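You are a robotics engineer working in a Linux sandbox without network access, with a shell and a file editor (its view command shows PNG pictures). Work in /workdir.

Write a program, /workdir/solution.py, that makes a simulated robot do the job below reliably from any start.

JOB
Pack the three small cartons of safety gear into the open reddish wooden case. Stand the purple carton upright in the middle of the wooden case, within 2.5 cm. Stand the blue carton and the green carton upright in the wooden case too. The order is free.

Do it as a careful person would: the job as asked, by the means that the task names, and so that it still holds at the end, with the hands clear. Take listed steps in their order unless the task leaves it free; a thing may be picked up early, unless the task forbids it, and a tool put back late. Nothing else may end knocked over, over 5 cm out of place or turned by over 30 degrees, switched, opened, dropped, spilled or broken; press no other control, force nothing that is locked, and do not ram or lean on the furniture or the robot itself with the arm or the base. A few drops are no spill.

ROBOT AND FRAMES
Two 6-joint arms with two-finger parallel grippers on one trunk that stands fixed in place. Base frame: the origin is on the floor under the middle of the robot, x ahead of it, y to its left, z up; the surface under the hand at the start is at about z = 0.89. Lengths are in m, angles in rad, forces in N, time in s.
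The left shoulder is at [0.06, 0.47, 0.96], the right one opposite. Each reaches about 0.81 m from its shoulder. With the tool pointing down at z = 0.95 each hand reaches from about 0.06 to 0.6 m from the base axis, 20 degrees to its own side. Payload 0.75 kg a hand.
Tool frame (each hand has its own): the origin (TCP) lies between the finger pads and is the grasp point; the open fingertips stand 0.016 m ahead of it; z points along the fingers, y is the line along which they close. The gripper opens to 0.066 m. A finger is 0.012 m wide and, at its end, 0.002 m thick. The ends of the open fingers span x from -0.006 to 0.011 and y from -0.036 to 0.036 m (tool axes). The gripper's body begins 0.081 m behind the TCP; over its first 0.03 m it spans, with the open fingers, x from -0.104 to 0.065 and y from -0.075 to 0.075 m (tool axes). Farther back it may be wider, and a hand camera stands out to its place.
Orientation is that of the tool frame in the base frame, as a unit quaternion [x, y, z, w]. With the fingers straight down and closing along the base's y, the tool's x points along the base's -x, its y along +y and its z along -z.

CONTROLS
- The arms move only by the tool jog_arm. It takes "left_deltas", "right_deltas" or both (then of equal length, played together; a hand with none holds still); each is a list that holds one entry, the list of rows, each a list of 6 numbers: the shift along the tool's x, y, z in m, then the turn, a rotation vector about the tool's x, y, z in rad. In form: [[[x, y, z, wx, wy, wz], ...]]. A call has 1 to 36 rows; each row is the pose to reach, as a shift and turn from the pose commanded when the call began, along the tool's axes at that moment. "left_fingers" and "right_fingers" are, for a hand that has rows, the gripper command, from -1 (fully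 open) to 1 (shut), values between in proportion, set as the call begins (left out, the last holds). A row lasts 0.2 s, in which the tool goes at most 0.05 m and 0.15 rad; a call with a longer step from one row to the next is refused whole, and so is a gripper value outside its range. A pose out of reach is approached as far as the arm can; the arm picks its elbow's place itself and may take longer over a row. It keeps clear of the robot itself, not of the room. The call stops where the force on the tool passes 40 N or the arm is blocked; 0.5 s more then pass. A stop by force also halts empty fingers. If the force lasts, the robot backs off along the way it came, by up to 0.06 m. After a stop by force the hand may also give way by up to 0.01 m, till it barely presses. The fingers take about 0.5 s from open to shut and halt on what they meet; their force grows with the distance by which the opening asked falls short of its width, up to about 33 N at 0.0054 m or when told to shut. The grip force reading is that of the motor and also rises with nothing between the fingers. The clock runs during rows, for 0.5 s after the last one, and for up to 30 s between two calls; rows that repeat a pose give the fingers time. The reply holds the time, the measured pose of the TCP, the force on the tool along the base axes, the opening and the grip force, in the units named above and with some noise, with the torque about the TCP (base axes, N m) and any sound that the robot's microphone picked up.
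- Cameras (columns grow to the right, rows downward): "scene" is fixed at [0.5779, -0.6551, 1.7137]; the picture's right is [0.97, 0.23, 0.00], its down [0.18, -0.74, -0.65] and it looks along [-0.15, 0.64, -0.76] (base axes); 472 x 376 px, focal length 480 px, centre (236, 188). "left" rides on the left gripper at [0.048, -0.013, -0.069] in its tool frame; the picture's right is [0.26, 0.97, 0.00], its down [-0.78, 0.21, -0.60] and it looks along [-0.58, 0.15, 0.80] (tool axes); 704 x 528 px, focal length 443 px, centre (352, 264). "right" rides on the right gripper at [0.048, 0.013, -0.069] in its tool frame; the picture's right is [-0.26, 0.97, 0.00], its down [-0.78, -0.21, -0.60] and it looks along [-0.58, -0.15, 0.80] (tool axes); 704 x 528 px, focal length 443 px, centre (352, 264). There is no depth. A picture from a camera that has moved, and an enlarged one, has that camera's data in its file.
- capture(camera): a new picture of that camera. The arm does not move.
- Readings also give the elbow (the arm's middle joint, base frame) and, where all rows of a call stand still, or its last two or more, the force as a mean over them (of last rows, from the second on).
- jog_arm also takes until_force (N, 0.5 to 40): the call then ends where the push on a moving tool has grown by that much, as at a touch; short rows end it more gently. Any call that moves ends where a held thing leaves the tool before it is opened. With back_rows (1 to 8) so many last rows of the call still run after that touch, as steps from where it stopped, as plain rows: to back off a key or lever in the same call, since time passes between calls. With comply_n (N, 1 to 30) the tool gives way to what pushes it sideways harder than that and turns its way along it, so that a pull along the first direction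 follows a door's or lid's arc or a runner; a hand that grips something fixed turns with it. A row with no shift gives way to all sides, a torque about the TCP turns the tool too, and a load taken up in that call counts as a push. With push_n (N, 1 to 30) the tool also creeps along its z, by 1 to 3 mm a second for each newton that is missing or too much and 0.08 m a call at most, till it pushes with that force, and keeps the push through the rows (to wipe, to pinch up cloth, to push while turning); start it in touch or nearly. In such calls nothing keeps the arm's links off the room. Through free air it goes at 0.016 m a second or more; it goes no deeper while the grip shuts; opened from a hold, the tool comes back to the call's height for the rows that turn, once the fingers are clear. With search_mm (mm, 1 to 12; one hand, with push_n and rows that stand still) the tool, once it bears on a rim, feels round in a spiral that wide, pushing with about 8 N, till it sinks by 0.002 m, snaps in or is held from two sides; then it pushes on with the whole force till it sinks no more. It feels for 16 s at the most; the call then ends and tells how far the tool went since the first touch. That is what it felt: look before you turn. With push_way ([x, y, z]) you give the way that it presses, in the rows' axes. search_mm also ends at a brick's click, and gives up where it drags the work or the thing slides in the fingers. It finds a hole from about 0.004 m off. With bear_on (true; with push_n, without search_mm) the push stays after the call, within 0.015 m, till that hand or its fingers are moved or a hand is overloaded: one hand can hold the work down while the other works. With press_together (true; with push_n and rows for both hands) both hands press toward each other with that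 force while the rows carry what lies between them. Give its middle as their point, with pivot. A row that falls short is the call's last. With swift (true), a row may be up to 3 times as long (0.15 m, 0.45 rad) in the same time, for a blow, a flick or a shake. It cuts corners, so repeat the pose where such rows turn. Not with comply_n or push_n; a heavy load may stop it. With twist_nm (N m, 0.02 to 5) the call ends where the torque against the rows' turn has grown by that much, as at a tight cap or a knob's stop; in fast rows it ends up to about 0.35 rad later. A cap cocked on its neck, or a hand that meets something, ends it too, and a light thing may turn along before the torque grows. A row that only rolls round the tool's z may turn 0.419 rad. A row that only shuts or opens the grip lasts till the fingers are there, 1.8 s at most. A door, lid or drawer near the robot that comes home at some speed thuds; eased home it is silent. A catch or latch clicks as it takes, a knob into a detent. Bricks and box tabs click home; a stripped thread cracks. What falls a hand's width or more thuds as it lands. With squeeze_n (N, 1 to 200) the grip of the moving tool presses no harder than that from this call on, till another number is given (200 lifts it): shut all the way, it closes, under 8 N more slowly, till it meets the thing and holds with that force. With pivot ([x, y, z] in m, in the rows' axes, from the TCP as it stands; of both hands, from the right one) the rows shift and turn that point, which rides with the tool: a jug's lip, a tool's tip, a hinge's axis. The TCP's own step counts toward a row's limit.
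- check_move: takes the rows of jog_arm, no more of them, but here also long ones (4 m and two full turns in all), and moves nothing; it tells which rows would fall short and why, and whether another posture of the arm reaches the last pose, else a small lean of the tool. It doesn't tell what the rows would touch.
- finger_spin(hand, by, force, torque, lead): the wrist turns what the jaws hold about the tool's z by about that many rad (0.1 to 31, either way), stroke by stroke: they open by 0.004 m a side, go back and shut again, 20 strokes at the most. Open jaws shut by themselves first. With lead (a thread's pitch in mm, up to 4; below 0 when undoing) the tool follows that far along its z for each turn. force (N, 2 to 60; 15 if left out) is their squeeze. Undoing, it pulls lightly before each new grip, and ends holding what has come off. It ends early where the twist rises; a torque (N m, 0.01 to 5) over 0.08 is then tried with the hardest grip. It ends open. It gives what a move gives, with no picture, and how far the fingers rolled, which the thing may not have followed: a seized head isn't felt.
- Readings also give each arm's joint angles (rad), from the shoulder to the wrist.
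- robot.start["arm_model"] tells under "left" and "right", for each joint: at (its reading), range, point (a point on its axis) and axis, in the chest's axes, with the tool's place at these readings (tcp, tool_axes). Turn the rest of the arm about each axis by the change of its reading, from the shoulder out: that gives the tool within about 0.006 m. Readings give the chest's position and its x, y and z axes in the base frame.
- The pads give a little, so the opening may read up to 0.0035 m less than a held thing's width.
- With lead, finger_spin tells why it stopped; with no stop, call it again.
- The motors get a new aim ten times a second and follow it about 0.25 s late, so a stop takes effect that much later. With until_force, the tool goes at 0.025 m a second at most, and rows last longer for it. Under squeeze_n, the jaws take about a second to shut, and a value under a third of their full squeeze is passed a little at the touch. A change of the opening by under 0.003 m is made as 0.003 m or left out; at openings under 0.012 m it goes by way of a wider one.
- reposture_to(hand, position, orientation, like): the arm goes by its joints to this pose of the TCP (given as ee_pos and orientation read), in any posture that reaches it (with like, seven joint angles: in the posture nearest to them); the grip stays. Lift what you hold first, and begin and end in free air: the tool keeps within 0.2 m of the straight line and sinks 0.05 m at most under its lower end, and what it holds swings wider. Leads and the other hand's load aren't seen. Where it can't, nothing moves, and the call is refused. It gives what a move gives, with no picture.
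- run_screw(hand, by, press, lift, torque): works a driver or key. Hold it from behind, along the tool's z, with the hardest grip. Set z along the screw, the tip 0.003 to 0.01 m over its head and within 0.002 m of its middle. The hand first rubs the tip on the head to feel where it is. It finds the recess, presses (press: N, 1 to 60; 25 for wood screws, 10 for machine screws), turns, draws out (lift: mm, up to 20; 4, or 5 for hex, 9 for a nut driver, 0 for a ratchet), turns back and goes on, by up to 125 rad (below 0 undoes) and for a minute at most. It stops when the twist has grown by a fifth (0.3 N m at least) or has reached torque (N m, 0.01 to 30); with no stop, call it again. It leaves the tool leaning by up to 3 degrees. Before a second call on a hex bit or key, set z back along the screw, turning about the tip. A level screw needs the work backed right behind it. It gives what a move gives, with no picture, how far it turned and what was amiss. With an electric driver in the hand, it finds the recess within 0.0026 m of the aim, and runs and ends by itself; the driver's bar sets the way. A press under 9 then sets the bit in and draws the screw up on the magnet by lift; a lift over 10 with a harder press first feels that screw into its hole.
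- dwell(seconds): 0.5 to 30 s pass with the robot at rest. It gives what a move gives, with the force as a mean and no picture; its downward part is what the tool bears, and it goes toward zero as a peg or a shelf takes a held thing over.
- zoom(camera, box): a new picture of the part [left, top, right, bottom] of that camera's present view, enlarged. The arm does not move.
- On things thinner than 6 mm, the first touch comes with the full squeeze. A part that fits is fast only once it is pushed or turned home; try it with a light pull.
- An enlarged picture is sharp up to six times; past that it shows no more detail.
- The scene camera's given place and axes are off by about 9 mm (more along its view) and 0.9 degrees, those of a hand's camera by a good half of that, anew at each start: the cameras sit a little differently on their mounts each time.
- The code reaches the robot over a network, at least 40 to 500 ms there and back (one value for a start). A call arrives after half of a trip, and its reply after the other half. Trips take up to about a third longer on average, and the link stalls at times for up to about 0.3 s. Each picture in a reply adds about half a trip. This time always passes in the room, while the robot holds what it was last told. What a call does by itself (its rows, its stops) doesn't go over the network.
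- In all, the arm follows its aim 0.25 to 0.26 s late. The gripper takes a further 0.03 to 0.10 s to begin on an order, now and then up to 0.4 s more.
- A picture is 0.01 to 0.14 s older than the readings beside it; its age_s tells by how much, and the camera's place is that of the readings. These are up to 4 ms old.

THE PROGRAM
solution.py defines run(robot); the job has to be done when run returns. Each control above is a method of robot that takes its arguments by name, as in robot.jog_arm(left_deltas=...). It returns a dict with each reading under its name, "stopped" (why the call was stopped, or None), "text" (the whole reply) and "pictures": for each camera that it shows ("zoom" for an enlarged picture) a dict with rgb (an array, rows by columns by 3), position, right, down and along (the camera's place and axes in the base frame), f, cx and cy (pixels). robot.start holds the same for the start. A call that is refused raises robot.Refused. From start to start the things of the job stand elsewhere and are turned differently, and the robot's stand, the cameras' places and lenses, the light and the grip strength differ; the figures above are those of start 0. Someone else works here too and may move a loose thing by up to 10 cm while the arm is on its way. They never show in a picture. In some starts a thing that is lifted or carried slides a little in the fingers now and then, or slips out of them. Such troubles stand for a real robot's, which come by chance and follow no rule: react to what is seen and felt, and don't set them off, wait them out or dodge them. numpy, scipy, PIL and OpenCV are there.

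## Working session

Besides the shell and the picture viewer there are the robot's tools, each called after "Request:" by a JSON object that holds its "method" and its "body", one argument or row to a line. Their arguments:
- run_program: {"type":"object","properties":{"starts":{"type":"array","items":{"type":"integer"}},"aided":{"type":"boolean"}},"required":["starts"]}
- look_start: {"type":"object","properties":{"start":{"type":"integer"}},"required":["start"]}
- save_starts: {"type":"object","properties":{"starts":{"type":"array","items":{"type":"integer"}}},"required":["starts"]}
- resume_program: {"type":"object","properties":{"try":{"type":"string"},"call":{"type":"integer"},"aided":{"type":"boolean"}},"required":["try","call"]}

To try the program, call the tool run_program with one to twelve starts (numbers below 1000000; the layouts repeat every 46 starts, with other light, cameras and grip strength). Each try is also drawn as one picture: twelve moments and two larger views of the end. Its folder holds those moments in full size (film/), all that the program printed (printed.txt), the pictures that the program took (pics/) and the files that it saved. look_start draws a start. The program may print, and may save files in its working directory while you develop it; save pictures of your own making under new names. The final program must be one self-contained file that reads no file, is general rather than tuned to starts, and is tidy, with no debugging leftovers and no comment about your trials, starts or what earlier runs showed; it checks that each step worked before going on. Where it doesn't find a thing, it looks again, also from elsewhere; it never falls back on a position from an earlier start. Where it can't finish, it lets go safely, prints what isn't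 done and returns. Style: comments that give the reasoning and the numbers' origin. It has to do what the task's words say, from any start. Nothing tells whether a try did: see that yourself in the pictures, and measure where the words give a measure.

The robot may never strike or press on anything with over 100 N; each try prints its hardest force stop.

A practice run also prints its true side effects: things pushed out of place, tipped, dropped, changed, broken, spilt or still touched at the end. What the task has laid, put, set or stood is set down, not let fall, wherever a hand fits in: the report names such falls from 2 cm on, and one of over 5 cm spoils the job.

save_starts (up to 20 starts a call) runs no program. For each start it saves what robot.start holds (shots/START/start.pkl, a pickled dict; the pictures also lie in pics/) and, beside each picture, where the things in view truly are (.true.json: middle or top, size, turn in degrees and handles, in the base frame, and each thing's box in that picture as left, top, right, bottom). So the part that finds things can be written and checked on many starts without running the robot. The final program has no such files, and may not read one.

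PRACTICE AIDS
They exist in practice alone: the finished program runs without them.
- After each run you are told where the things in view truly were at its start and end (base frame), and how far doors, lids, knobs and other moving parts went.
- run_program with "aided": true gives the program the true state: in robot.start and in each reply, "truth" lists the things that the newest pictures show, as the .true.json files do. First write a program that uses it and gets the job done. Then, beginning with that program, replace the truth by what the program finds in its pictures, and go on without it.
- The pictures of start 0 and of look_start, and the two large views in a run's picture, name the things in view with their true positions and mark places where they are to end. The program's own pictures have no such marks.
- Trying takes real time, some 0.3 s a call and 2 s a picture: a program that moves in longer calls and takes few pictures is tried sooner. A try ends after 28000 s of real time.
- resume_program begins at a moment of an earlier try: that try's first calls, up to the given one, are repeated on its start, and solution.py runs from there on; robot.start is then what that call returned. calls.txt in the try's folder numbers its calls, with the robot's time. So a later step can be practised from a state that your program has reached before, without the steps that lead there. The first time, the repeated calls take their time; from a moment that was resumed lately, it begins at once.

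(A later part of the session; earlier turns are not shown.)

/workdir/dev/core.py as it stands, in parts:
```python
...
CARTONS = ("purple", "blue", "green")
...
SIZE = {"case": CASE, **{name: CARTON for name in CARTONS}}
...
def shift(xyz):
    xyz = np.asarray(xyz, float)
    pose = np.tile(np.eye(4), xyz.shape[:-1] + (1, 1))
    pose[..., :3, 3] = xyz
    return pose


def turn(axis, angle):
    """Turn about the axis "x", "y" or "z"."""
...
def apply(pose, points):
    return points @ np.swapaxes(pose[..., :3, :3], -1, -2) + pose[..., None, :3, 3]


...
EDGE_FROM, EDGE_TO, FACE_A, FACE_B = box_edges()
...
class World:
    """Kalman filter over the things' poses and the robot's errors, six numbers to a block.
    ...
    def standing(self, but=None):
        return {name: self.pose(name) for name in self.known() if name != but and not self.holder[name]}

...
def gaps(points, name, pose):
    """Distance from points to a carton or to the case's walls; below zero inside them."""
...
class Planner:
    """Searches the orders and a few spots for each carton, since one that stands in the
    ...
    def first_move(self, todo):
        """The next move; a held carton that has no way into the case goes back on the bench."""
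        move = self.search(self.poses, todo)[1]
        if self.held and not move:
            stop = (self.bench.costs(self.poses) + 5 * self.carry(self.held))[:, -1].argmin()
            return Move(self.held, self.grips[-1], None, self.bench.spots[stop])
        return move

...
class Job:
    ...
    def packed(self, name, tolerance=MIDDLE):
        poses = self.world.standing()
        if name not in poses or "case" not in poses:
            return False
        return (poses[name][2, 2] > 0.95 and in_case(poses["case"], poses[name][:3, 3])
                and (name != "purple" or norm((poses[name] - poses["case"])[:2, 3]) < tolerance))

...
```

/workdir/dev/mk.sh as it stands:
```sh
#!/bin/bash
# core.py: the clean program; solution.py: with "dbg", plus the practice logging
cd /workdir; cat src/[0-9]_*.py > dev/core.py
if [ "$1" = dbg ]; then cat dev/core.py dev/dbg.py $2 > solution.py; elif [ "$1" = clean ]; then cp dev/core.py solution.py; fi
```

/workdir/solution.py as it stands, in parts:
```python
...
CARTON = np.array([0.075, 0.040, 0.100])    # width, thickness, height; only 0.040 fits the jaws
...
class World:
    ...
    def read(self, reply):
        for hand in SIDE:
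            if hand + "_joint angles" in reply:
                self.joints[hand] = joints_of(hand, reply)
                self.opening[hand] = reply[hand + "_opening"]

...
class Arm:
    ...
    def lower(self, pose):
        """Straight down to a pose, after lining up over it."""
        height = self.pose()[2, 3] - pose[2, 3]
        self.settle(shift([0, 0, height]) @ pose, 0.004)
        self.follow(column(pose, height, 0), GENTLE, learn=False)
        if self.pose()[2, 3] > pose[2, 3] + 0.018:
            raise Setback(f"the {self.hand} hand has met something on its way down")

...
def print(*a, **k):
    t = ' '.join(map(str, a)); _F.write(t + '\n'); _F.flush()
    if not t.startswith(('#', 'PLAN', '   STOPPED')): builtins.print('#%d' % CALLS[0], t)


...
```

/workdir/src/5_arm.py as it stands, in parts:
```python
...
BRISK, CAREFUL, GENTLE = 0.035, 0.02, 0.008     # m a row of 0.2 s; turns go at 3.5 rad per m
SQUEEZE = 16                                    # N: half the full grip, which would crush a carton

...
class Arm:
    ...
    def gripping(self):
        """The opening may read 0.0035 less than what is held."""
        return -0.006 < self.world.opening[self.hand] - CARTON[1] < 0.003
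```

```bash
cd /workdir && python - <<'E'
p='src/5_arm.py'; s=open(p).read()
s=s.replace("SQUEEZE = 16                                    # N: half the full grip, which would crush a carton",
"SQUEEZE = 20                                    # N: well under the full 33, which would crush a carton")
s=s.replace('''        """The opening may read 0.0035 less than what is held."""
        return -0.006 < self.world.opening[self.hand] - CARTON[1] < 0.003''',
'''        """The pads give up to 0.0035 and a soft carton as much again, so the opening reads less."""
        return -0.008 < self.world.opening[self.hand] - CARTON[1] < 0.003''')
open(p,'w').write(s)
E
bash dev/mk.sh dbg; grep -n "SQUEEZE\|0.008 <" solution.py; python -c "import solution"; rm -f trace.txt; ls; ls runs | tail -3
```

```text
1054:SQUEEZE = 20                                    # N: well under the full 33, which would crush a carton
1235:        self.jog([self.aim] * 3, squeeze_n=SQUEEZE, **{self.hand + "_fingers": 1 - 2 * opening / JAWS})
1239:        return -0.008 < self.world.opening[self.hand] - CARTON[1] < 0.003
dev
pics
runs
shots
solution.py
src
start0
024_start103
024_start104
024_start105
```

Request:
{"method": "run_program", "body": {
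  "starts": [200,201,202,203,204,205,206,207,208,209,210,211],
  "aided": false
}}

```text
start 200: the program ran to its end; ended at 190 s after 166 calls; force stops 0; side effects: none; picture: runs/025_start200/film.png
truly, at the start (base frame, m): box of mask filters middle [0.335, -0.063, 0.94], turned 90.0 degrees; cherry box top [0.671, -0.181, 0.9], turned 108.0 degrees; box of nitrile gloves middle [0.355, -0.26, 0.94], turned -24.0 degrees; box of lens wipes middle [0.481, 0.105, 0.94], turned -29.0 degrees; cherry box middle [0.671, -0.181, 0.925], turned 108.0 degrees
truly, at the end (base frame, m): box of mask filters middle [0.669, -0.179, 0.95], turned 3.0 degrees; cherry box top [0.671, -0.181, 0.9], turned 108.0 degrees; box of nitrile gloves middle [0.626, -0.236, 0.95], turned 3.0 degrees; box of lens wipes middle [0.583, -0.168, 0.95], turned -178.0 degrees; sanding blank middle [0.59, 0.465, 0.905], turned 70.0 degrees; hex bolt middle [0.397, 0.698, 0.898], turned 40.0 degrees
#166 All cartons are packed.

start 201: the program ran to its end; ended at 174 s after 123 calls; force stops 0; side effects: none; picture: runs/025_start201/film.png
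truly, at the start (base frame, m): box of mask filters middle [0.432, -0.328, 0.94], turned 90.0 degrees; cherry box top [0.676, -0.369, 0.9], turned 33.0 degrees; box of nitrile gloves middle [0.341, -0.464, 0.94], turned -7.0 degrees; box of lens wipes middle [0.398, -0.14, 0.94], turned -49.0 degrees; tailstock crank middle [0.377, 0.57, 1.191], turned to 0.0 degrees (shut 0.0, open 1440.0); cedar offcut middle [0.298, 0.55, 0.899], turned 87.0 degrees; hex bolt middle [0.397, 0.348, 0.898], turned 40.0 degrees; sanding blank middle [0.59, 0.27, 0.905], turned 70.0 degrees
truly, at the end (base frame, m): box of mask filters middle [0.677, -0.369, 0.95], turned 2.0 degrees; cherry box top [0.676, -0.369, 0.9], turned 33.0 degrees; box of nitrile gloves middle [0.606, -0.319, 0.95], turned 2.0 degrees; box of lens wipes middle [0.686, -0.444, 0.95], turned -147.0 degrees; tailstock crank middle [0.377, 0.57, 1.191], turned to 0.0 degrees (shut 0.0, open 1440.0); hex bolt middle [0.397, 0.348, 0.898], turned 40.0 degrees; cedar offcut middle [0.298, 0.55, 0.899], turned 87.0 degrees; sanding blank middle [0.59, 0.27, 0.905], turned 70.0 degrees
truly, parts that move: tailstock crank turns from 0 (shut) to 1440 (open) degrees: 0 at the start, 0 to 0 on the way, 0 at the end
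#123 All cartons are packed.

start 202: the program ran to its end; ended at 242 s after 167 calls; force stops 0; side effects: none; picture: runs/025_start202/film.png
truly, at the start (base frame, m): box of mask filters middle [0.403, -0.013, 0.94], turned 90.0 degrees; cherry box top [0.628, 0.17, 0.9], turned -96.0 degrees; box of nitrile gloves middle [0.64, -0.018, 0.94], turned -174.0 degrees; box of lens wipes middle [0.411, 0.188, 0.94], turned -67.0 degrees; cherry box middle [0.628, 0.17, 0.925], turned -96.0 degrees
truly, at the end (base frame, m): box of mask filters middle [0.627, 0.167, 0.95], turned 174.0 degrees; cherry box top [0.628, 0.17, 0.9], turned -96.0 degrees; box of nitrile gloves middle [0.554, 0.219, 0.95], turned -51.0 degrees; box of lens wipes middle [0.555, 0.139, 0.95], turned -35.0 degrees
#167 All cartons are packed.

start 203: the program ran to its end; ended at 222 s after 205 calls; force stops 0; side effects: none; picture: runs/025_start203/film.png
truly, at the start (base frame, m): box of mask filters middle [0.381, -0.097, 0.94], turned 90.0 degrees; cherry box top [0.694, -0.116, 0.9], turned -65.0 degrees; box of nitrile gloves middle [0.335, -0.211, 0.94], turned 143.0 degrees; box of lens wipes middle [0.451, 0.179, 0.94], turned 125.0 degrees
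truly, at the end (base frame, m): box of mask filters middle [0.696, -0.115, 0.95], turned 25.0 degrees; cherry box top [0.694, -0.116, 0.9], turned -65.0 degrees; box of nitrile gloves middle [0.643, -0.187, 0.95], turned -125.0 degrees; box of lens wipes middle [0.603, -0.105, 0.95], turned 40.0 degrees
#205 All cartons are packed.

start 204: the program ran to its end; ended at 132 s after 117 calls; force stops 0; side effects: none; picture: runs/025_start204/film.png
truly, at the start (base frame, m): box of mask filters middle [0.333, -0.01, 0.94], turned 90.0 degrees; cherry box top [0.647, 0.061, 0.9], turned 48.0 degrees; box of nitrile gloves middle [0.407, -0.083, 0.94], turned 129.0 degrees; box of lens wipes middle [0.46, 0.317, 0.94], turned 131.0 degrees; cherry box middle [0.647, 0.061, 0.925], turned 48.0 degrees
truly, at the end (base frame, m): box of mask filters middle [0.647, 0.061, 0.95], turned 124.0 degrees; cherry box top [0.647, 0.061, 0.9], turned 48.0 degrees; box of nitrile gloves middle [0.567, 0.079, 0.95], turned 124.0 degrees; box of lens wipes middle [0.614, 0.144, 0.95], turned 109.0 degrees; hex bolt middle [0.397, 0.698, 0.898], turned 40.0 degrees
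#117 All cartons are packed.

start 205: the program ran to its end; ended at 189 s after 163 calls; force stops 0; side effects: none; picture: runs/025_start205/film.png
truly, at the start (base frame, m): box of mask filters middle [0.393, 0.055, 0.94], turned 90.0 degrees; cherry box top [0.689, 0.09, 0.9], turned 5.0 degrees; box of nitrile gloves middle [0.39, -0.075, 0.94], turned 150.0 degrees; box of lens wipes middle [0.515, 0.277, 0.94], turned -21.0 degrees; cherry box middle [0.689, 0.09, 0.925], turned 5.0 degrees
truly, at the end (base frame, m): box of mask filters middle [0.689, 0.09, 0.95], turned 125.0 degrees; box of nitrile gloves middle [0.655, 0.026, 0.95], turned 155.0 degrees; box of lens wipes middle [0.643, 0.165, 0.95], turned 4.0 degrees; wrench middle [0.489, -0.68, 0.893], turned 20.0 degrees
#24 The purple carton has slid by 0.033 m; it is set down to be taken anew.
#163 All cartons are packed.

start 206: the program ran to its end; ended at 177 s after 124 calls; force stops 0; side effects: none; picture: runs/025_start206/film.png
truly, at the start (base frame, m): box of mask filters middle [0.294, -0.063, 0.94], turned 90.0 degrees; cherry box top [0.577, -0.04, 0.9], turned 5.0 degrees; box of nitrile gloves middle [0.378, -0.109, 0.94], turned -136.0 degrees; box of lens wipes middle [0.414, 0.18, 0.94], turned 76.0 degrees; cherry box middle [0.577, -0.04, 0.925], turned 5.0 degrees
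truly, at the end (base frame, m): box of mask filters middle [0.579, -0.041, 0.95], turned 125.0 degrees; cherry box top [0.577, -0.04, 0.9], turned 5.0 degrees; box of nitrile gloves middle [0.554, -0.118, 0.95], turned 170.0 degrees; box of lens wipes middle [0.609, 0.045, 0.95], turned 125.0 degrees; wrench middle [0.389, -0.73, 0.893], turned 20.0 degrees
#124 All cartons are packed.

start 207: the program ran to its end; ended at 214 s after 161 calls; force stops 0; side effects: none; picture: runs/025_start207/film.png
truly, at the start (base frame, m): box of mask filters middle [0.291, 0.131, 0.94], turned 90.0 degrees; cherry box top [0.612, 0.145, 0.9], turned 23.0 degrees; box of nitrile gloves middle [0.413, -0.08, 0.94], turned -156.0 degrees; box of lens wipes middle [0.32, 0.303, 0.94], turned -59.0 degrees; cherry box middle [0.612, 0.145, 0.925], turned 23.0 degrees
truly, at the end (base frame, m): box of mask filters middle [0.611, 0.145, 0.95], turned 144.0 degrees; cherry box top [0.612, 0.145, 0.9], turned 23.0 degrees; box of nitrile gloves middle [0.625, 0.214, 0.95], turned -52.0 degrees; box of lens wipes middle [0.545, 0.201, 0.95], turned 24.0 degrees
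#161 All cartons are packed.

start 208: the program ran to its end; ended at 189 s after 167 calls; force stops 0; side effects: none; picture: runs/025_start208/film.png
truly, at the start (base frame, m): box of mask filters middle [0.344, 0.044, 0.94], turned 90.0 degrees; cherry box top [0.619, 0.123, 0.9], turned -128.0 degrees; box of nitrile gloves middle [0.446, -0.185, 0.94], turned -124.0 degrees; box of lens wipes middle [0.366, 0.135, 0.94], turned 164.0 degrees; cherry box middle [0.619, 0.123, 0.925], turned -128.0 degrees
truly, at the end (base frame, m): box of mask filters middle [0.617, 0.131, 0.95], turned 173.0 degrees; box of nitrile gloves middle [0.591, 0.195, 0.95], turned -23.0 degrees; box of lens wipes middle [0.649, 0.063, 0.95], turned 126.0 degrees; sanding blank middle [0.564, 0.62, 0.905], turned 70.0 degrees
#167 All cartons are packed.

start 209: the program ran to its end; ended at 293 s after 211 calls; force stops 0; side effects: none; picture: runs/025_start209/film.png
truly, at the start (base frame, m): box of mask filters middle [0.389, -0.214, 0.94], turned 90.0 degrees; cherry box top [0.664, -0.287, 0.9], turned 91.0 degrees; box of nitrile gloves middle [0.418, -0.348, 0.94], turned 84.0 degrees; box of lens wipes middle [0.527, 0.087, 0.94], turned -46.0 degrees; hex bolt middle [0.497, 0.698, 0.898], turned 40.0 degrees; sanding blank middle [0.69, 0.422, 0.905], turned 70.0 degrees; cherry box middle [0.664, -0.287, 0.925], turned 91.0 degrees
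truly, at the end (base frame, m): box of mask filters middle [0.661, -0.287, 0.95], turned -164.0 degrees; cherry box top [0.664, -0.287, 0.9], turned 91.0 degrees; box of nitrile gloves middle [0.595, -0.248, 0.95], turned 16.0 degrees; box of lens wipes middle [0.586, -0.329, 0.95], turned -89.0 degrees
#142 The green carton has slid by 0.029 m; it is set down to be taken anew.
#211 All cartons are packed.

start 210: the program ran to its end; ended at 177 s after 169 calls; force stops 0; side effects: none; picture: runs/025_start210/film.png
truly, at the start (base frame, m): box of mask filters middle [0.288, 0.039, 0.94], turned 90.0 degrees; cherry box top [0.613, 0.066, 0.9], turned 5.0 degrees; box of nitrile gloves middle [0.405, -0.189, 0.94], turned -78.0 degrees; box of lens wipes middle [0.306, 0.275, 0.94], turned -150.0 degrees; cherry box middle [0.613, 0.066, 0.925], turned 5.0 degrees
truly, at the end (base frame, m): box of mask filters middle [0.614, 0.065, 0.95], turned 124.0 degrees; box of nitrile gloves middle [0.578, -0.016, 0.95], turned -131.0 degrees; box of lens wipes middle [0.569, 0.14, 0.95], turned -175.0 degrees; sanding blank middle [0.513, 0.62, 0.905], turned 70.0 degrees
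#62 The green carton has slid by 0.028 m; it is set down to be taken anew.
#169 All cartons are packed.

start 211: the program ran to its end; ended at 234 s after 169 calls; force stops 0; side effects: none; picture: runs/025_start211/film.png
truly, at the start (base frame, m): box of mask filters middle [0.384, -0.028, 0.94], turned 90.0 degrees; cherry box top [0.681, 0.124, 0.9], turned 131.0 degrees; box of nitrile gloves middle [0.53, -0.152, 0.94], turned 153.0 degrees; box of lens wipes middle [0.33, 0.125, 0.94], turned 123.0 degrees; cherry box middle [0.681, 0.124, 0.925], turned 131.0 degrees
truly, at the end (base frame, m): box of mask filters middle [0.673, 0.133, 0.95], turned 131.0 degrees; box of nitrile gloves middle [0.709, 0.199, 0.95], turned -49.0 degrees; box of lens wipes middle [0.593, 0.101, 0.95], turned 131.0 degrees
#169 All cartons are packed.
```

```bash
cd /workdir && ls runs | tail -13 && ls runs/025_start211 && grep -n "SQUEEZE =" src/5_arm.py && tail -3 solution.py
```

```text
024_start105
025_start200
025_start201
025_start202
025_start203
025_start204
025_start205
025_start206
025_start207
025_start208
025_start209
025_start210
025_start211
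calls.txt
film
film.png
log.pkl
pics
printed.txt
solution.py
trace.txt
6:SQUEEZE = 20                                    # N: well under the full 33, which would crush a carton
        for _, _, r in LOG:
            for p in r.get('pictures', {}).values(): p['rgb'] = np.asarray(p['rgb'], np.uint8)
        pickle.dump([(k, a, dict(r)) for k, a, r in LOG], open('log.pkl', 'wb'))
```

View /workdir/runs/025_start211/film.png

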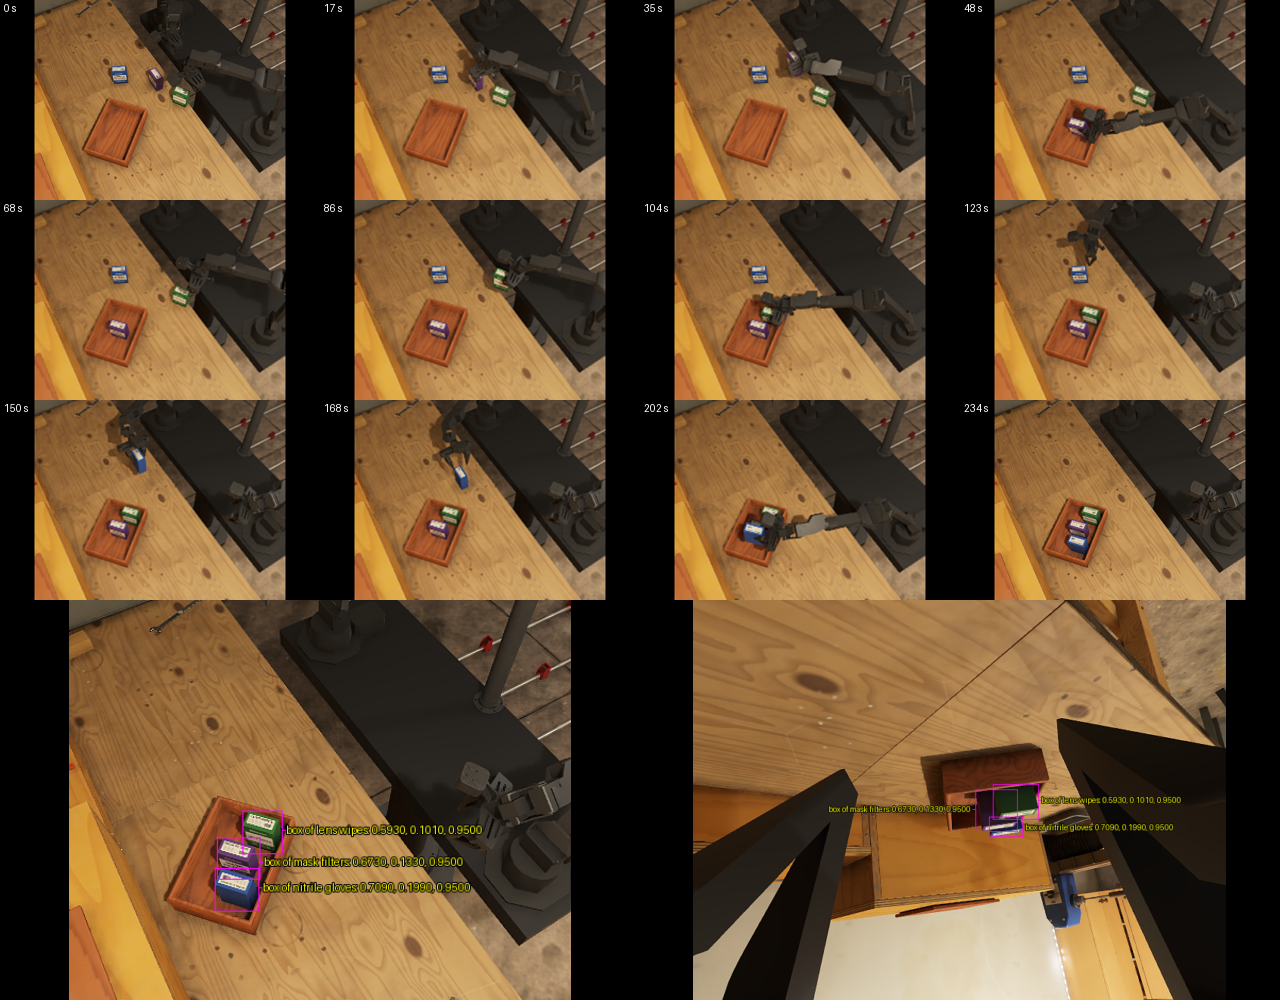

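```bash
cd /workdir && python - <<'E'
import re,glob,numpy as np
for d in sorted(glob.glob('runs/025_*')):
    last={}; out=[]
    for l in open(d+'/trace.txt'):
        if ' look ' in l:
            call=l.split()[0]
            for m in re.finditer(r'([cpbgCPBG])(\*\[[^\]]*\]\??)?<(-?\d+),(-?\d+),(-?\d+)>',l):
                n=m[1].lower(); p=np.array([int(m[3]),int(m[4])])
                if m[2]: last.pop(n,None); continue
                if n in last and np.linalg.norm(p-last[n])>15: out.append(f'{call} {n} {p-last[n]}')
                last[n]=p
    print(d, out, [l.strip() for l in open(d+'/trace.txt') if 'Trying' in l])
E
bash dev/mk.sh clean; python -m pyflakes solution.py 2>&1 | head; wc -l solution.py; awk '{ if (length>m) m=length } END {print m}' solution.py; grep -n -i "truth\|open(\|pickle\|trial\|start 0\|debug\|earlier" solution.py
```

```text
runs/025_start200 ['#0 g [  5 -16]'] []
runs/025_start201 [] []
runs/025_start202 [] []
runs/025_start203 ['#0 c [ 10 -14]', '#0 p [ 12 -16]', '#0 b [ 12 -14]', '#0 g [ 16 -26]'] []
runs/025_start204 ['#0 g [  7 -17]'] []
runs/025_start205 ['#0 p [  9 -15]', '#0 g [  9 -15]'] []
runs/025_start206 [] []
runs/025_start207 ['#0 p [ -6 -15]', '#0 g [ -8 -14]'] []
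runs/025_start208 ['#0 c [  6 -21]', '#0 b [  6 -17]'] []
runs/025_start209 [] []
runs/025_start210 ['#0 p [ 14 -10]', '#0 g [ 17 -17]'] []
runs/025_start211 ['#0 c [ 11 -13]', '#0 p [ 11 -16]', '#0 b [ 12 -16]', '#0 g [ 12 -16]'] []
python3.13: No module named pyflakes
1538 solution.py
116
```

```bash
cd /workdir && cat > dev/ghost.py <<'E'


# ---- test only: the belief about one thing is displaced, as if the thing had been moved
G = {'name': None, 'left': 0, 'steps': 0, 'rng': None}
_follow0, _observe0, _step0 = World.follow, World.observe, Job.step


def _gfollow(self, camera, name, picture):
    if name == G['name'] and G['left'] > 0 and not self.holder[name]: return True
    return _follow0(self, camera, name, picture)


def _gobserve(self, camera, shot):
    out = _observe0(self, camera, shot); G['left'] -= 1; return out


def _gstep(self, todo):
    W = self.world
    if G['rng'] is None:
        G['rng'] = np.random.default_rng(int(self.robot.start['pictures']['scene']['rgb'].sum()))
    rng = G['rng']; G['steps'] += 1
    held = any(W.holder.values())
    empty = not any(self.packed(n) for n in CARTONS)
    if todo and G['steps'] <= 5 and ((not held) or (empty and G['steps'] == 2)):
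        if held: name = 'case'
        else:
            m = Planner(W, self.places, self.failures).first_move(todo)
            name = m.name if m and rng.random() < .75 else rng.choice(todo)
        for _ in range(200):
            a, r = rng.uniform(0, 2 * np.pi), rng.choice([.02, .04, .07, .1, .1])
            P = W.anchor[name].copy(); mid = P[:3, 3].copy(); yaw = rng.uniform(-.5, .5)
            Q = shift(mid + [r * np.cos(a), r * np.sin(a), 0]) @ turn('z', yaw) @ shift(-mid) @ P
            pts = apply(Q, EDGE_FROM * SIZE[name] * [1, 1, 0])
            if all(gaps(pts, o, p).min() > .02 and gaps(apply(p, EDGE_FROM * SIZE[o] * [1, 1, 0]), name, Q).min() > .02
                   for o, p in W.standing(but=name).items()) and Q[0, 3] > .27 and Q[0, 3] < .70: break
        else: return _step0(self, todo)
        W.anchor[name] = Q; G['name'] = name; G['left'] = int(rng.choice([0, 0, 2]))
        print('GHOST', name, 'by', round(r, 2), 'yaw', round(np.degrees(yaw)), 'hidden for', G['left'])
    return _step0(self, todo)


World.follow, World.observe, Job.step = _gfollow, _gobserve, _gstep
E
bash dev/mk.sh dbg dev/ghost.py; python -c "import solution"; rm -f trace.txt
```

```text
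(no output)
```

Request:
{"method": "run_program", "body": {
  "starts": [0,3,6,9,12,15,30,33],
  "aided": true
}}

```text
start 0: the program ran to its end; ended at 140 s after 132 calls; force stops 0; side effects: none; picture: runs/026_start0/film.png
truly, at the start (base frame, m): box of mask filters middle [0.468, -0.217, 0.94], turned 90.0 degrees; cherry box top [0.673, -0.096, 0.9], turned 133.0 degrees; box of nitrile gloves middle [0.359, -0.194, 0.94], turned -100.0 degrees; box of lens wipes middle [0.445, -0.003, 0.94], turned 68.0 degrees; cherry box middle [0.673, -0.096, 0.925], turned 133.0 degrees
truly, at the end (base frame, m): box of mask filters middle [0.657, -0.089, 0.95], turned 13.0 degrees; cherry box top [0.673, -0.096, 0.9], turned 133.0 degrees; box of nitrile gloves middle [0.572, -0.106, 0.95], turned -138.0 degrees; box of lens wipes middle [0.654, -0.166, 0.95], turned 27.0 degrees; hex bolt middle [0.447, 0.698, 0.898], turned 40.0 degrees; sanding blank middle [0.64, 0.432, 0.905], turned 70.0 degrees
#7 GHOST purple by 0.02 yaw -15 hidden for 0
#25 GHOST case by 0.04 yaw 22 hidden for 0
#49 GHOST blue by 0.1 yaw 22 hidden for 2
#91 GHOST blue by 0.07 yaw 7 hidden for 0
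#132 All cartons are packed.

start 3: the program ran to its end; ended at 244 s after 170 calls; force stops 0; side effects: none; picture: runs/026_start3/film.png
truly, at the start (base frame, m): box of mask filters middle [0.376, 0.022, 0.94], turned 90.0 degrees; cherry box top [0.582, 0.157, 0.9], turned 108.0 degrees; box of nitrile gloves middle [0.335, -0.126, 0.94], turned -43.0 degrees; box of lens wipes middle [0.326, 0.164, 0.94], turned 86.0 degrees; cherry box middle [0.582, 0.157, 0.925], turned 108.0 degrees
truly, at the end (base frame, m): box of mask filters middle [0.582, 0.155, 0.95], turned 153.0 degrees; cherry box top [0.582, 0.157, 0.9], turned 108.0 degrees; box of nitrile gloves middle [0.649, 0.208, 0.95], turned 18.0 degrees; box of lens wipes middle [0.529, 0.097, 0.95], turned -176.0 degrees; sanding blank middle [0.544, 0.62, 0.905], turned 70.0 degrees; cherry box middle [0.582, 0.157, 0.925], turned 108.0 degrees
#7 GHOST blue by 0.07 yaw 4 hidden for 2
#31 GHOST case by 0.07 yaw -22 hidden for 0
#57 GHOST green by 0.04 yaw -2 hidden for 2
#93 GHOST green by 0.02 yaw 0 hidden for 0
#110 The green carton has slid by 0.037 m; it is set down to be taken anew.
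#170 All cartons are packed.

start 6: the program ran to its end; ended at 168 s after 142 calls; force stops 0; side effects: none; picture: runs/026_start6/film.png
truly, at the start (base frame, m): box of mask filters middle [0.312, -0.195, 0.94], turned 90.0 degrees; cherry box top [0.688, -0.069, 0.9], turned -17.0 degrees; box of nitrile gloves middle [0.47, -0.129, 0.94], turned 81.0 degrees; box of lens wipes middle [0.284, 0.016, 0.94], turned -48.0 degrees; cherry box middle [0.688, -0.069, 0.925], turned -17.0 degrees
truly, at the end (base frame, m): box of mask filters middle [0.689, -0.067, 0.95], turned 43.0 degrees; cherry box top [0.688, -0.069, 0.9], turned -17.0 degrees; box of nitrile gloves middle [0.626, -0.133, 0.95], turned 43.0 degrees; box of lens wipes middle [0.696, -0.142, 0.95], turned -136.0 degrees; hex bolt middle [0.397, 0.648, 0.898], turned 40.0 degrees; sanding blank middle [0.59, 0.474, 0.905], turned 70.0 degrees
#7 GHOST purple by 0.02 yaw -1 hidden for 0
#25 GHOST case by 0.1 yaw 11 hidden for 0
#47 GHOST blue by 0.02 yaw -28 hidden for 0
#86 GHOST blue by 0.02 yaw -20 hidden for 2
#95 Trying anew: the blue carton is not under the fingers
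#142 All cartons are packed.

start 9: the program ran to its end; ended at 222 s after 140 calls; force stops 0; side effects: none; picture: runs/026_start9/film.png
truly, at the start (base frame, m): box of mask filters middle [0.423, 0.063, 0.94], turned 90.0 degrees; cherry box top [0.716, 0.231, 0.9], turned -103.0 degrees; box of nitrile gloves middle [0.468, -0.078, 0.94], turned -37.0 degrees; box of lens wipes middle [0.426, 0.226, 0.94], turned 46.0 degrees
truly, at the end (base frame, m): box of mask filters middle [0.719, 0.23, 0.95], turned 152.0 degrees; cherry box top [0.716, 0.231, 0.9], turned -103.0 degrees; box of nitrile gloves middle [0.651, 0.286, 0.95], turned -42.0 degrees; box of lens wipes middle [0.651, 0.204, 0.95], turned -28.0 degrees; hex bolt middle [0.497, 0.648, 0.898], turned 40.0 degrees
#7 GHOST purple by 0.02 yaw 3 hidden for 0
#24 GHOST case by 0.07 yaw 4 hidden for 0
#29 Trying anew: the way to the purple carton's spot is not as planned
#51 GHOST green by 0.07 yaw -10 hidden for 2
#140 All cartons are packed.

start 12: the program ran to its end; ended at 253 s after 183 calls; force stops 0; side effects: none; picture: runs/026_start12/film.png
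truly, at the start (base frame, m): box of mask filters middle [0.374, -0.18, 0.94], turned 90.0 degrees; cherry box top [0.57, -0.233, 0.9], turned 6.0 degrees; box of nitrile gloves middle [0.383, -0.336, 0.94], turned 131.0 degrees; box of lens wipes middle [0.419, 0.125, 0.94], turned -120.0 degrees; cherry box middle [0.57, -0.233, 0.925], turned 6.0 degrees
truly, at the end (base frame, m): box of mask filters middle [0.567, -0.236, 0.95], turned -144.0 degrees; cherry box top [0.57, -0.233, 0.9], turned 6.0 degrees; box of nitrile gloves middle [0.619, -0.299, 0.95], turned -99.0 degrees; box of lens wipes middle [0.533, -0.165, 0.95], turned -174.0 degrees; sanding blank middle [0.59, 0.444, 0.905], turned 70.0 degrees; cherry box middle [0.57, -0.233, 0.925], turned 6.0 degrees; hex bolt middle [0.397, 0.698, 0.898], turned 40.0 degrees
#7 GHOST purple by 0.04 yaw -10 hidden for 0
#25 GHOST case by 0.1 yaw -28 hidden for 0
#51 GHOST blue by 0.04 yaw -8 hidden for 0
#91 GHOST green by 0.04 yaw -18 hidden for 0
#95 Trying anew: the way to the green carton is not as planned
#120 The green carton has slid by 0.021 m; it is set down to be taken anew.
#183 All cartons are packed.

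start 15: the program ran to its end; ended at 245 s after 174 calls; force stops 0; side effects: none; picture: runs/026_start15/film.png
truly, at the start (base frame, m): box of mask filters middle [0.348, 0.282, 0.94], turned 90.0 degrees; cherry box top [0.564, 0.219, 0.9], turned 92.0 degrees; box of nitrile gloves middle [0.472, -0.018, 0.94], turned 11.0 degrees; box of lens wipes middle [0.485, 0.386, 0.94], turned -81.0 degrees; hex bolt middle [0.397, 0.698, 0.898], turned 40.0 degrees; wrench middle [0.389, -0.73, 0.893], turned 20.0 degrees; cherry box middle [0.564, 0.219, 0.925], turned 92.0 degrees; sanding blank middle [0.59, 0.749, 0.905], turned 70.0 degrees
truly, at the end (base frame, m): box of mask filters middle [0.564, 0.22, 0.95], turned -26.0 degrees; cherry box top [0.564, 0.219, 0.9], turned 92.0 degrees; box of nitrile gloves middle [0.636, 0.243, 0.95], turned 109.0 degrees; box of lens wipes middle [0.495, 0.176, 0.95], turned -12.0 degrees; cherry box middle [0.564, 0.219, 0.925], turned 92.0 degrees; hex bolt middle [0.397, 0.698, 0.898], turned 40.0 degrees
#7 GHOST purple by 0.02 yaw -14 hidden for 0
#24 GHOST case by 0.07 yaw -28 hidden for 2
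#34 Trying anew: the purple carton is not over its spot
#57 GHOST green by 0.1 yaw -26 hidden for 0
#174 All cartons are packed.

start 30: the program ran to its end; ended at 248 s after 196 calls; force stops 0; side effects: none; picture: runs/026_start30/film.png
truly, at the start (base frame, m): box of mask filters middle [0.319, 0.044, 0.94], turned 90.0 degrees; cherry box top [0.588, -0.014, 0.9], turned 138.0 degrees; box of nitrile gloves middle [0.322, -0.078, 0.94], turned 38.0 degrees; box of lens wipes middle [0.382, 0.054, 0.94], turned 88.0 degrees; cherry box middle [0.588, -0.014, 0.925], turned 138.0 degrees
truly, at the end (base frame, m): box of mask filters middle [0.578, -0.023, 0.95], turned -131.0 degrees; box of nitrile gloves middle [0.579, -0.099, 0.95], turned 33.0 degrees; box of lens wipes middle [0.625, 0.071, 0.95], turned 138.0 degrees; hex bolt middle [0.397, 0.648, 0.898], turned 40.0 degrees; sanding blank middle [0.553, 0.52, 0.905], turned 70.0 degrees
#7 GHOST green by 0.02 yaw 6 hidden for 0
#11 Trying anew: the way to the green carton is not as planned
#15 GHOST blue by 0.02 yaw -10 hidden for 0
#51 GHOST purple by 0.04 yaw -4 hidden for 2
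#60 Trying anew: the purple one is not to be seen where it was
#65 GHOST purple by 0.04 yaw 7 hidden for 0
#125 Trying anew: the way to the purple carton's spot is not as planned
#196 All cartons are packed.

start 33: the program ran to its end; ended at 166 s after 134 calls; force stops 0; side effects: none; picture: runs/026_start33/film.png
truly, at the start (base frame, m): box of mask filters middle [0.396, 0.146, 0.94], turned 90.0 degrees; cherry box top [0.605, 0.02, 0.9], turned 86.0 degrees; box of nitrile gloves middle [0.33, -0.083, 0.94], turned -13.0 degrees; box of lens wipes middle [0.468, 0.355, 0.94], turned -73.0 degrees; cherry box middle [0.605, 0.02, 0.925], turned 86.0 degrees
truly, at the end (base frame, m): box of mask filters middle [0.606, 0.019, 0.95], turned 162.0 degrees; cherry box top [0.605, 0.02, 0.9], turned 86.0 degrees; box of nitrile gloves middle [0.544, -0.017, 0.95], turned -18.0 degrees; box of lens wipes middle [0.529, 0.064, 0.95], turned -93.0 degrees
#7 GHOST purple by 0.1 yaw -15 hidden for 0
#12 Trying anew: the way to the purple carton is not as planned
#17 GHOST purple by 0.04 yaw -6 hidden for 2
#55 GHOST blue by 0.1 yaw 17 hidden for 0
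#134 All cartons are packed.
```

```bash
cd /workdir && sed -n 1,200p runs/026_start0/trace.txt | grep -n "PLAN\|GHOST\|look" | sed -n 1,48p | cut -c1-170; tail -6 runs/026_start0/trace.txt | cut -c1-170
```

```text
1:#0 look scene: C(-14,9,-0;0) P(-19,9,0;5) B(-20,7,0;-0) G(-20,15,0;-0)  cal  0.3s
2:#0 look left: C(-2,-5,-0;0) p(-7,-6,-0;5) b(-6,-8,0;-0) G(-6,-6,0;0)  cal l 0.2s
3:#0 look right: C(-1,1,-1;-0) P(-3,-1,0;2) B(-3,-2,-0;1) g(-4,-1,0;0)  cal lr 0.2s
6:#5 look left: C<672,-97,925> P(-2,-1,0;2) b(-3,-3,-0;1) G(-3,-2,0;0)  cal lr 0.2s
7:#6 look right: C<675,-92,925> P(2,3,0;1) B(1,2,-0;0) G(-0,1,0;1)  cal lr 0.2s
8:#7 look scene: c<675,-92,925> P(2,2,0;1) B(1,2,-0;0) G(-1,1,0;1)  cal lr 0.1s
9:PLAN purple right lean 60 d40 b-0 to (0,-0) cost 0.0/1.2 1.9s
10:GHOST purple by 0.02 yaw -15 hidden for 0
11:PLAN purple right lean 60 d40 b-0 to (0,-0) cost 2.7/1.2 2.0s
14:#10 look scene: c(2,4,-0;0) p(-15,13,0;-14) b(1,2,-0;0) G(-1,1,0;1)  cal lr 0.2s
15:#11 look right: C(0,5,-1;1) P(1,3,0;1) B(0,2,-0;0) G(-2,2,0;1)  cal lr 0.4s
17:#13 look scene: c(0,5,-1;1) p(1,3,0;1) B(0,2,-0;0) G(-2,2,0;1)  cal lr 0.2s
18:#14 look right: c(0,5,-1;0) P(1,3,0;1) b(0,2,-0;0) G(-1,3,0;1)  cal lr 0.2s
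21:#17 look right: C(0,5,-1;0) p(1,3,0;1) b(0,3,-0;0) G(-1,3,0;1)  cal lr 0.2s
24:#20 look right: c(-0,5,-1;0) P(1,3,0;0) b(-0,3,-0;0) G(-1,3,0;1)  cal lr 0.3s
27:#23 look left: C(0,5,-1;0) P*[-0,40,l60](0,3,-1;1) b(-0,2,-0;0) G(-2,2,0;1)  cal lr 0.1s
28:#24 look scene: c(-0,5,-1;0) p*[-0,40,l60](0,3,-1;1) b(-0,2,-0;0) G(-2,3,0;1)  cal lr 0.1s
29:#25 look right: c(-0,5,-1;0) P*[-2,41,l60](0,5,-1;1) b(-0,3,-0;0) g(-2,3,0;1)  cal lr 0.2s
30:GHOST case by 0.04 yaw 22 hidden for 0
31:PLAN purple right lean 60 d41 b2 to (-9,-9) cost 0.0/13.3 0.8s
33:#27 look left: c(40,6,-1;22) P*[-1,40,l60](2,3,-1;1) b(0,2,-0;0) G(-1,2,0;1)  cal lr 0.2s
34:#28 look scene: C(1,6,0;0) p*[-1,40,l60](2,3,-1;1) B(0,2,-0;0) G(-1,3,0;1)  cal lr 0.2s
35:#29 look right: c(1,6,0;0) P*[-2,40,l60](3,4,-1;1) b(0,3,-0;0) g(-1,3,0;1)  cal lr 0.1s
37:#31 look left: C(1,6,-0;0) P*[-1,41,l60](3,3,-0;2) b(0,2,-0;0) G(-1,2,0;1)  cal lr 0.2s
38:#32 look scene: C(1,6,0;0) p*[-1,41,l59](3,3,-1;2) B(0,2,-0;0) G(-1,2,0;1)  cal lr 0.1s
39:#33 look right: c(1,6,0;0) P*[-2,41,l60](4,3,-1;2) b(1,2,-0;0) g(-1,2,0;1)  cal lr 0.1s
41:#35 look left: C(1,6,-0;0) P*[-2,39,l58](4,1,0;0) b(1,2,-0;0) G(-1,2,0;1)  cal lr 0.1s
42:#36 look scene: C(1,6,0;0) p*[-2,39,l58](4,1,1;0) B(1,2,-0;0) G(-1,2,0;1)  cal lr 0.1s
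43:#37 look right: c(1,6,0;0) P*[-2,39,l58](5,1,1;0) b(1,2,-0;0) g(-1,2,0;1)  cal lr 0.2s
54:#48 look scene: C(1,5,0;0) P(1,6,0;0) B(1,2,-0;0) G(-1,2,0;1)  cal lr 0.1s
55:#49 look right: C(2,6,0;0) P(2,6,0;1) b(1,3,-0;0) g(-0,3,0;1)  cal lr 0.1s
56:PLAN blue right lean 40 d33 b15 to (-50,-80) cost 0.0/15.0 1.0s
57:GHOST blue by 0.1 yaw 22 hidden for 2
58:PLAN green right lean 40 d33 b15 to (-50,-80) cost 0.0/15.0 1.0s
61:#52 look scene: C(1,6,0;0) P(2,6,0;1) B(40,-89,-0;23) G(-0,3,0;1)  cal lr 0.1s
62:#53 look right: c(1,6,0;0) P(1,6,0;1) B(39,-90,-0;23) G(-1,3,0;1)  cal lr 0.1s
64:#55 look scene: C(1,6,0;0) P(1,6,0;1) B(1,2,-0;1) G(-1,3,0;1)  cal lr 0.2s
65:#56 look right: C(1,6,0;0) p(1,6,0;1) b(1,2,-0;1) G(-1,3,0;1)  cal lr 0.2s
67:#58 look right: C(1,6,0;0) p(1,6,0;1) b(1,2,-0;1) G(-1,3,0;1)  cal lr 0.2s
70:#61 look right: c(1,6,0;0) p(1,6,0;1) b(1,2,-0;1) G(-1,3,0;1)  cal lr 0.2s
75:#66 look left: C(1,6,0;0) P(1,6,0;1) b(1,2,-0;1) G*[-14,33,l40](-1,3,-0;2)  cal lr 0.2s
76:#67 look scene: C(1,6,0;0) P(1,6,0;1) B(1,2,-0;1) G*[-15,33,l40](-2,4,0;2)  cal lr 0.1s
77:#68 look right: C(1,6,0;0) p(1,6,0;1) b(1,2,-0;1) G*[-16,34,l40](-1,5,1;2)  cal lr 0.2s
78:PLAN green right lean 40 d34 b16 to (40,-60) cost 0.0/1.0 0.8s
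80:#70 look left: C(1,6,0;0) P(1,6,0;1) b(1,2,-0;1) G*[-18,31,l43](2,5,0;1)  cal lr 0.2s
81:#71 look scene: C(1,5,0;0) p(1,5,0;1) B(1,2,-0;1) G*[-18,32,l44](2,5,1;1)  cal lr 0.1s
82:#72 look right: c(1,5,0;0) p(1,5,0;1) b(1,2,-0;1) G*[-17,32,l44](1,5,1;2)  cal lr 0.2s
83:#73 look left: C(1,5,0;0) P(1,5,0;1) b(1,2,-0;1) G*[-18,32,l43](2,5,1;2)  cal lr 0.2s
#129   r t139 fingers 66 -> 66.0 force 0.0
#130 look left: C<674,-90,925> P(1,6,0;1) B(1,5,0;1) G(1,6,0;1)  cal lr 0.2s
#131 look right: C<674,-90,925> P(1,6,0;1) B(1,5,0;1) G(1,6,0;1)  cal lr 0.2s
#132 look scene: C<674,-90,925> p(1,6,0;1) B(1,5,0;1) G(1,6,0;1)  cal lr 0.2s
PLAN none
All cartons are packed.
```

```bash
cd /workdir && bash dev/mk.sh clean && python -c "import solution" && md5sum solution.py && tail -8 solution.py && python - <<'E'
import ast
src=open('/workdir/solution.py').read(); t=ast.parse(src)
defs=[n.name for n in ast.walk(t) if isinstance(n,(ast.FunctionDef,ast.ClassDef))]
defs+=[x.id for n in t.body if isinstance(n,ast.Assign) for tg in n.targets for x in ast.walk(tg) if isinstance(x,ast.Name)]
used={n.id for n in ast.walk(t) if isinstance(n,ast.Name) and isinstance(n.ctx,ast.Load)}|{n.attr for n in ast.walk(t) if isinstance(n,ast.Attribute)}
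print('unused:',[d for d in defs if d not in used and not d.startswith('__')])
E
```

```text
295cd40a9cb90c1e8108ea04d5688350  solution.py


def run(robot):
    job = Job(robot)
    job.pack()
    job.withdraw()
    left_over = [name for name in CARTONS if not job.packed(name)]
    print("Not done: " + ", ".join(left_over) + " not packed." if left_over else "All cartons are packed.")
unused: []
```

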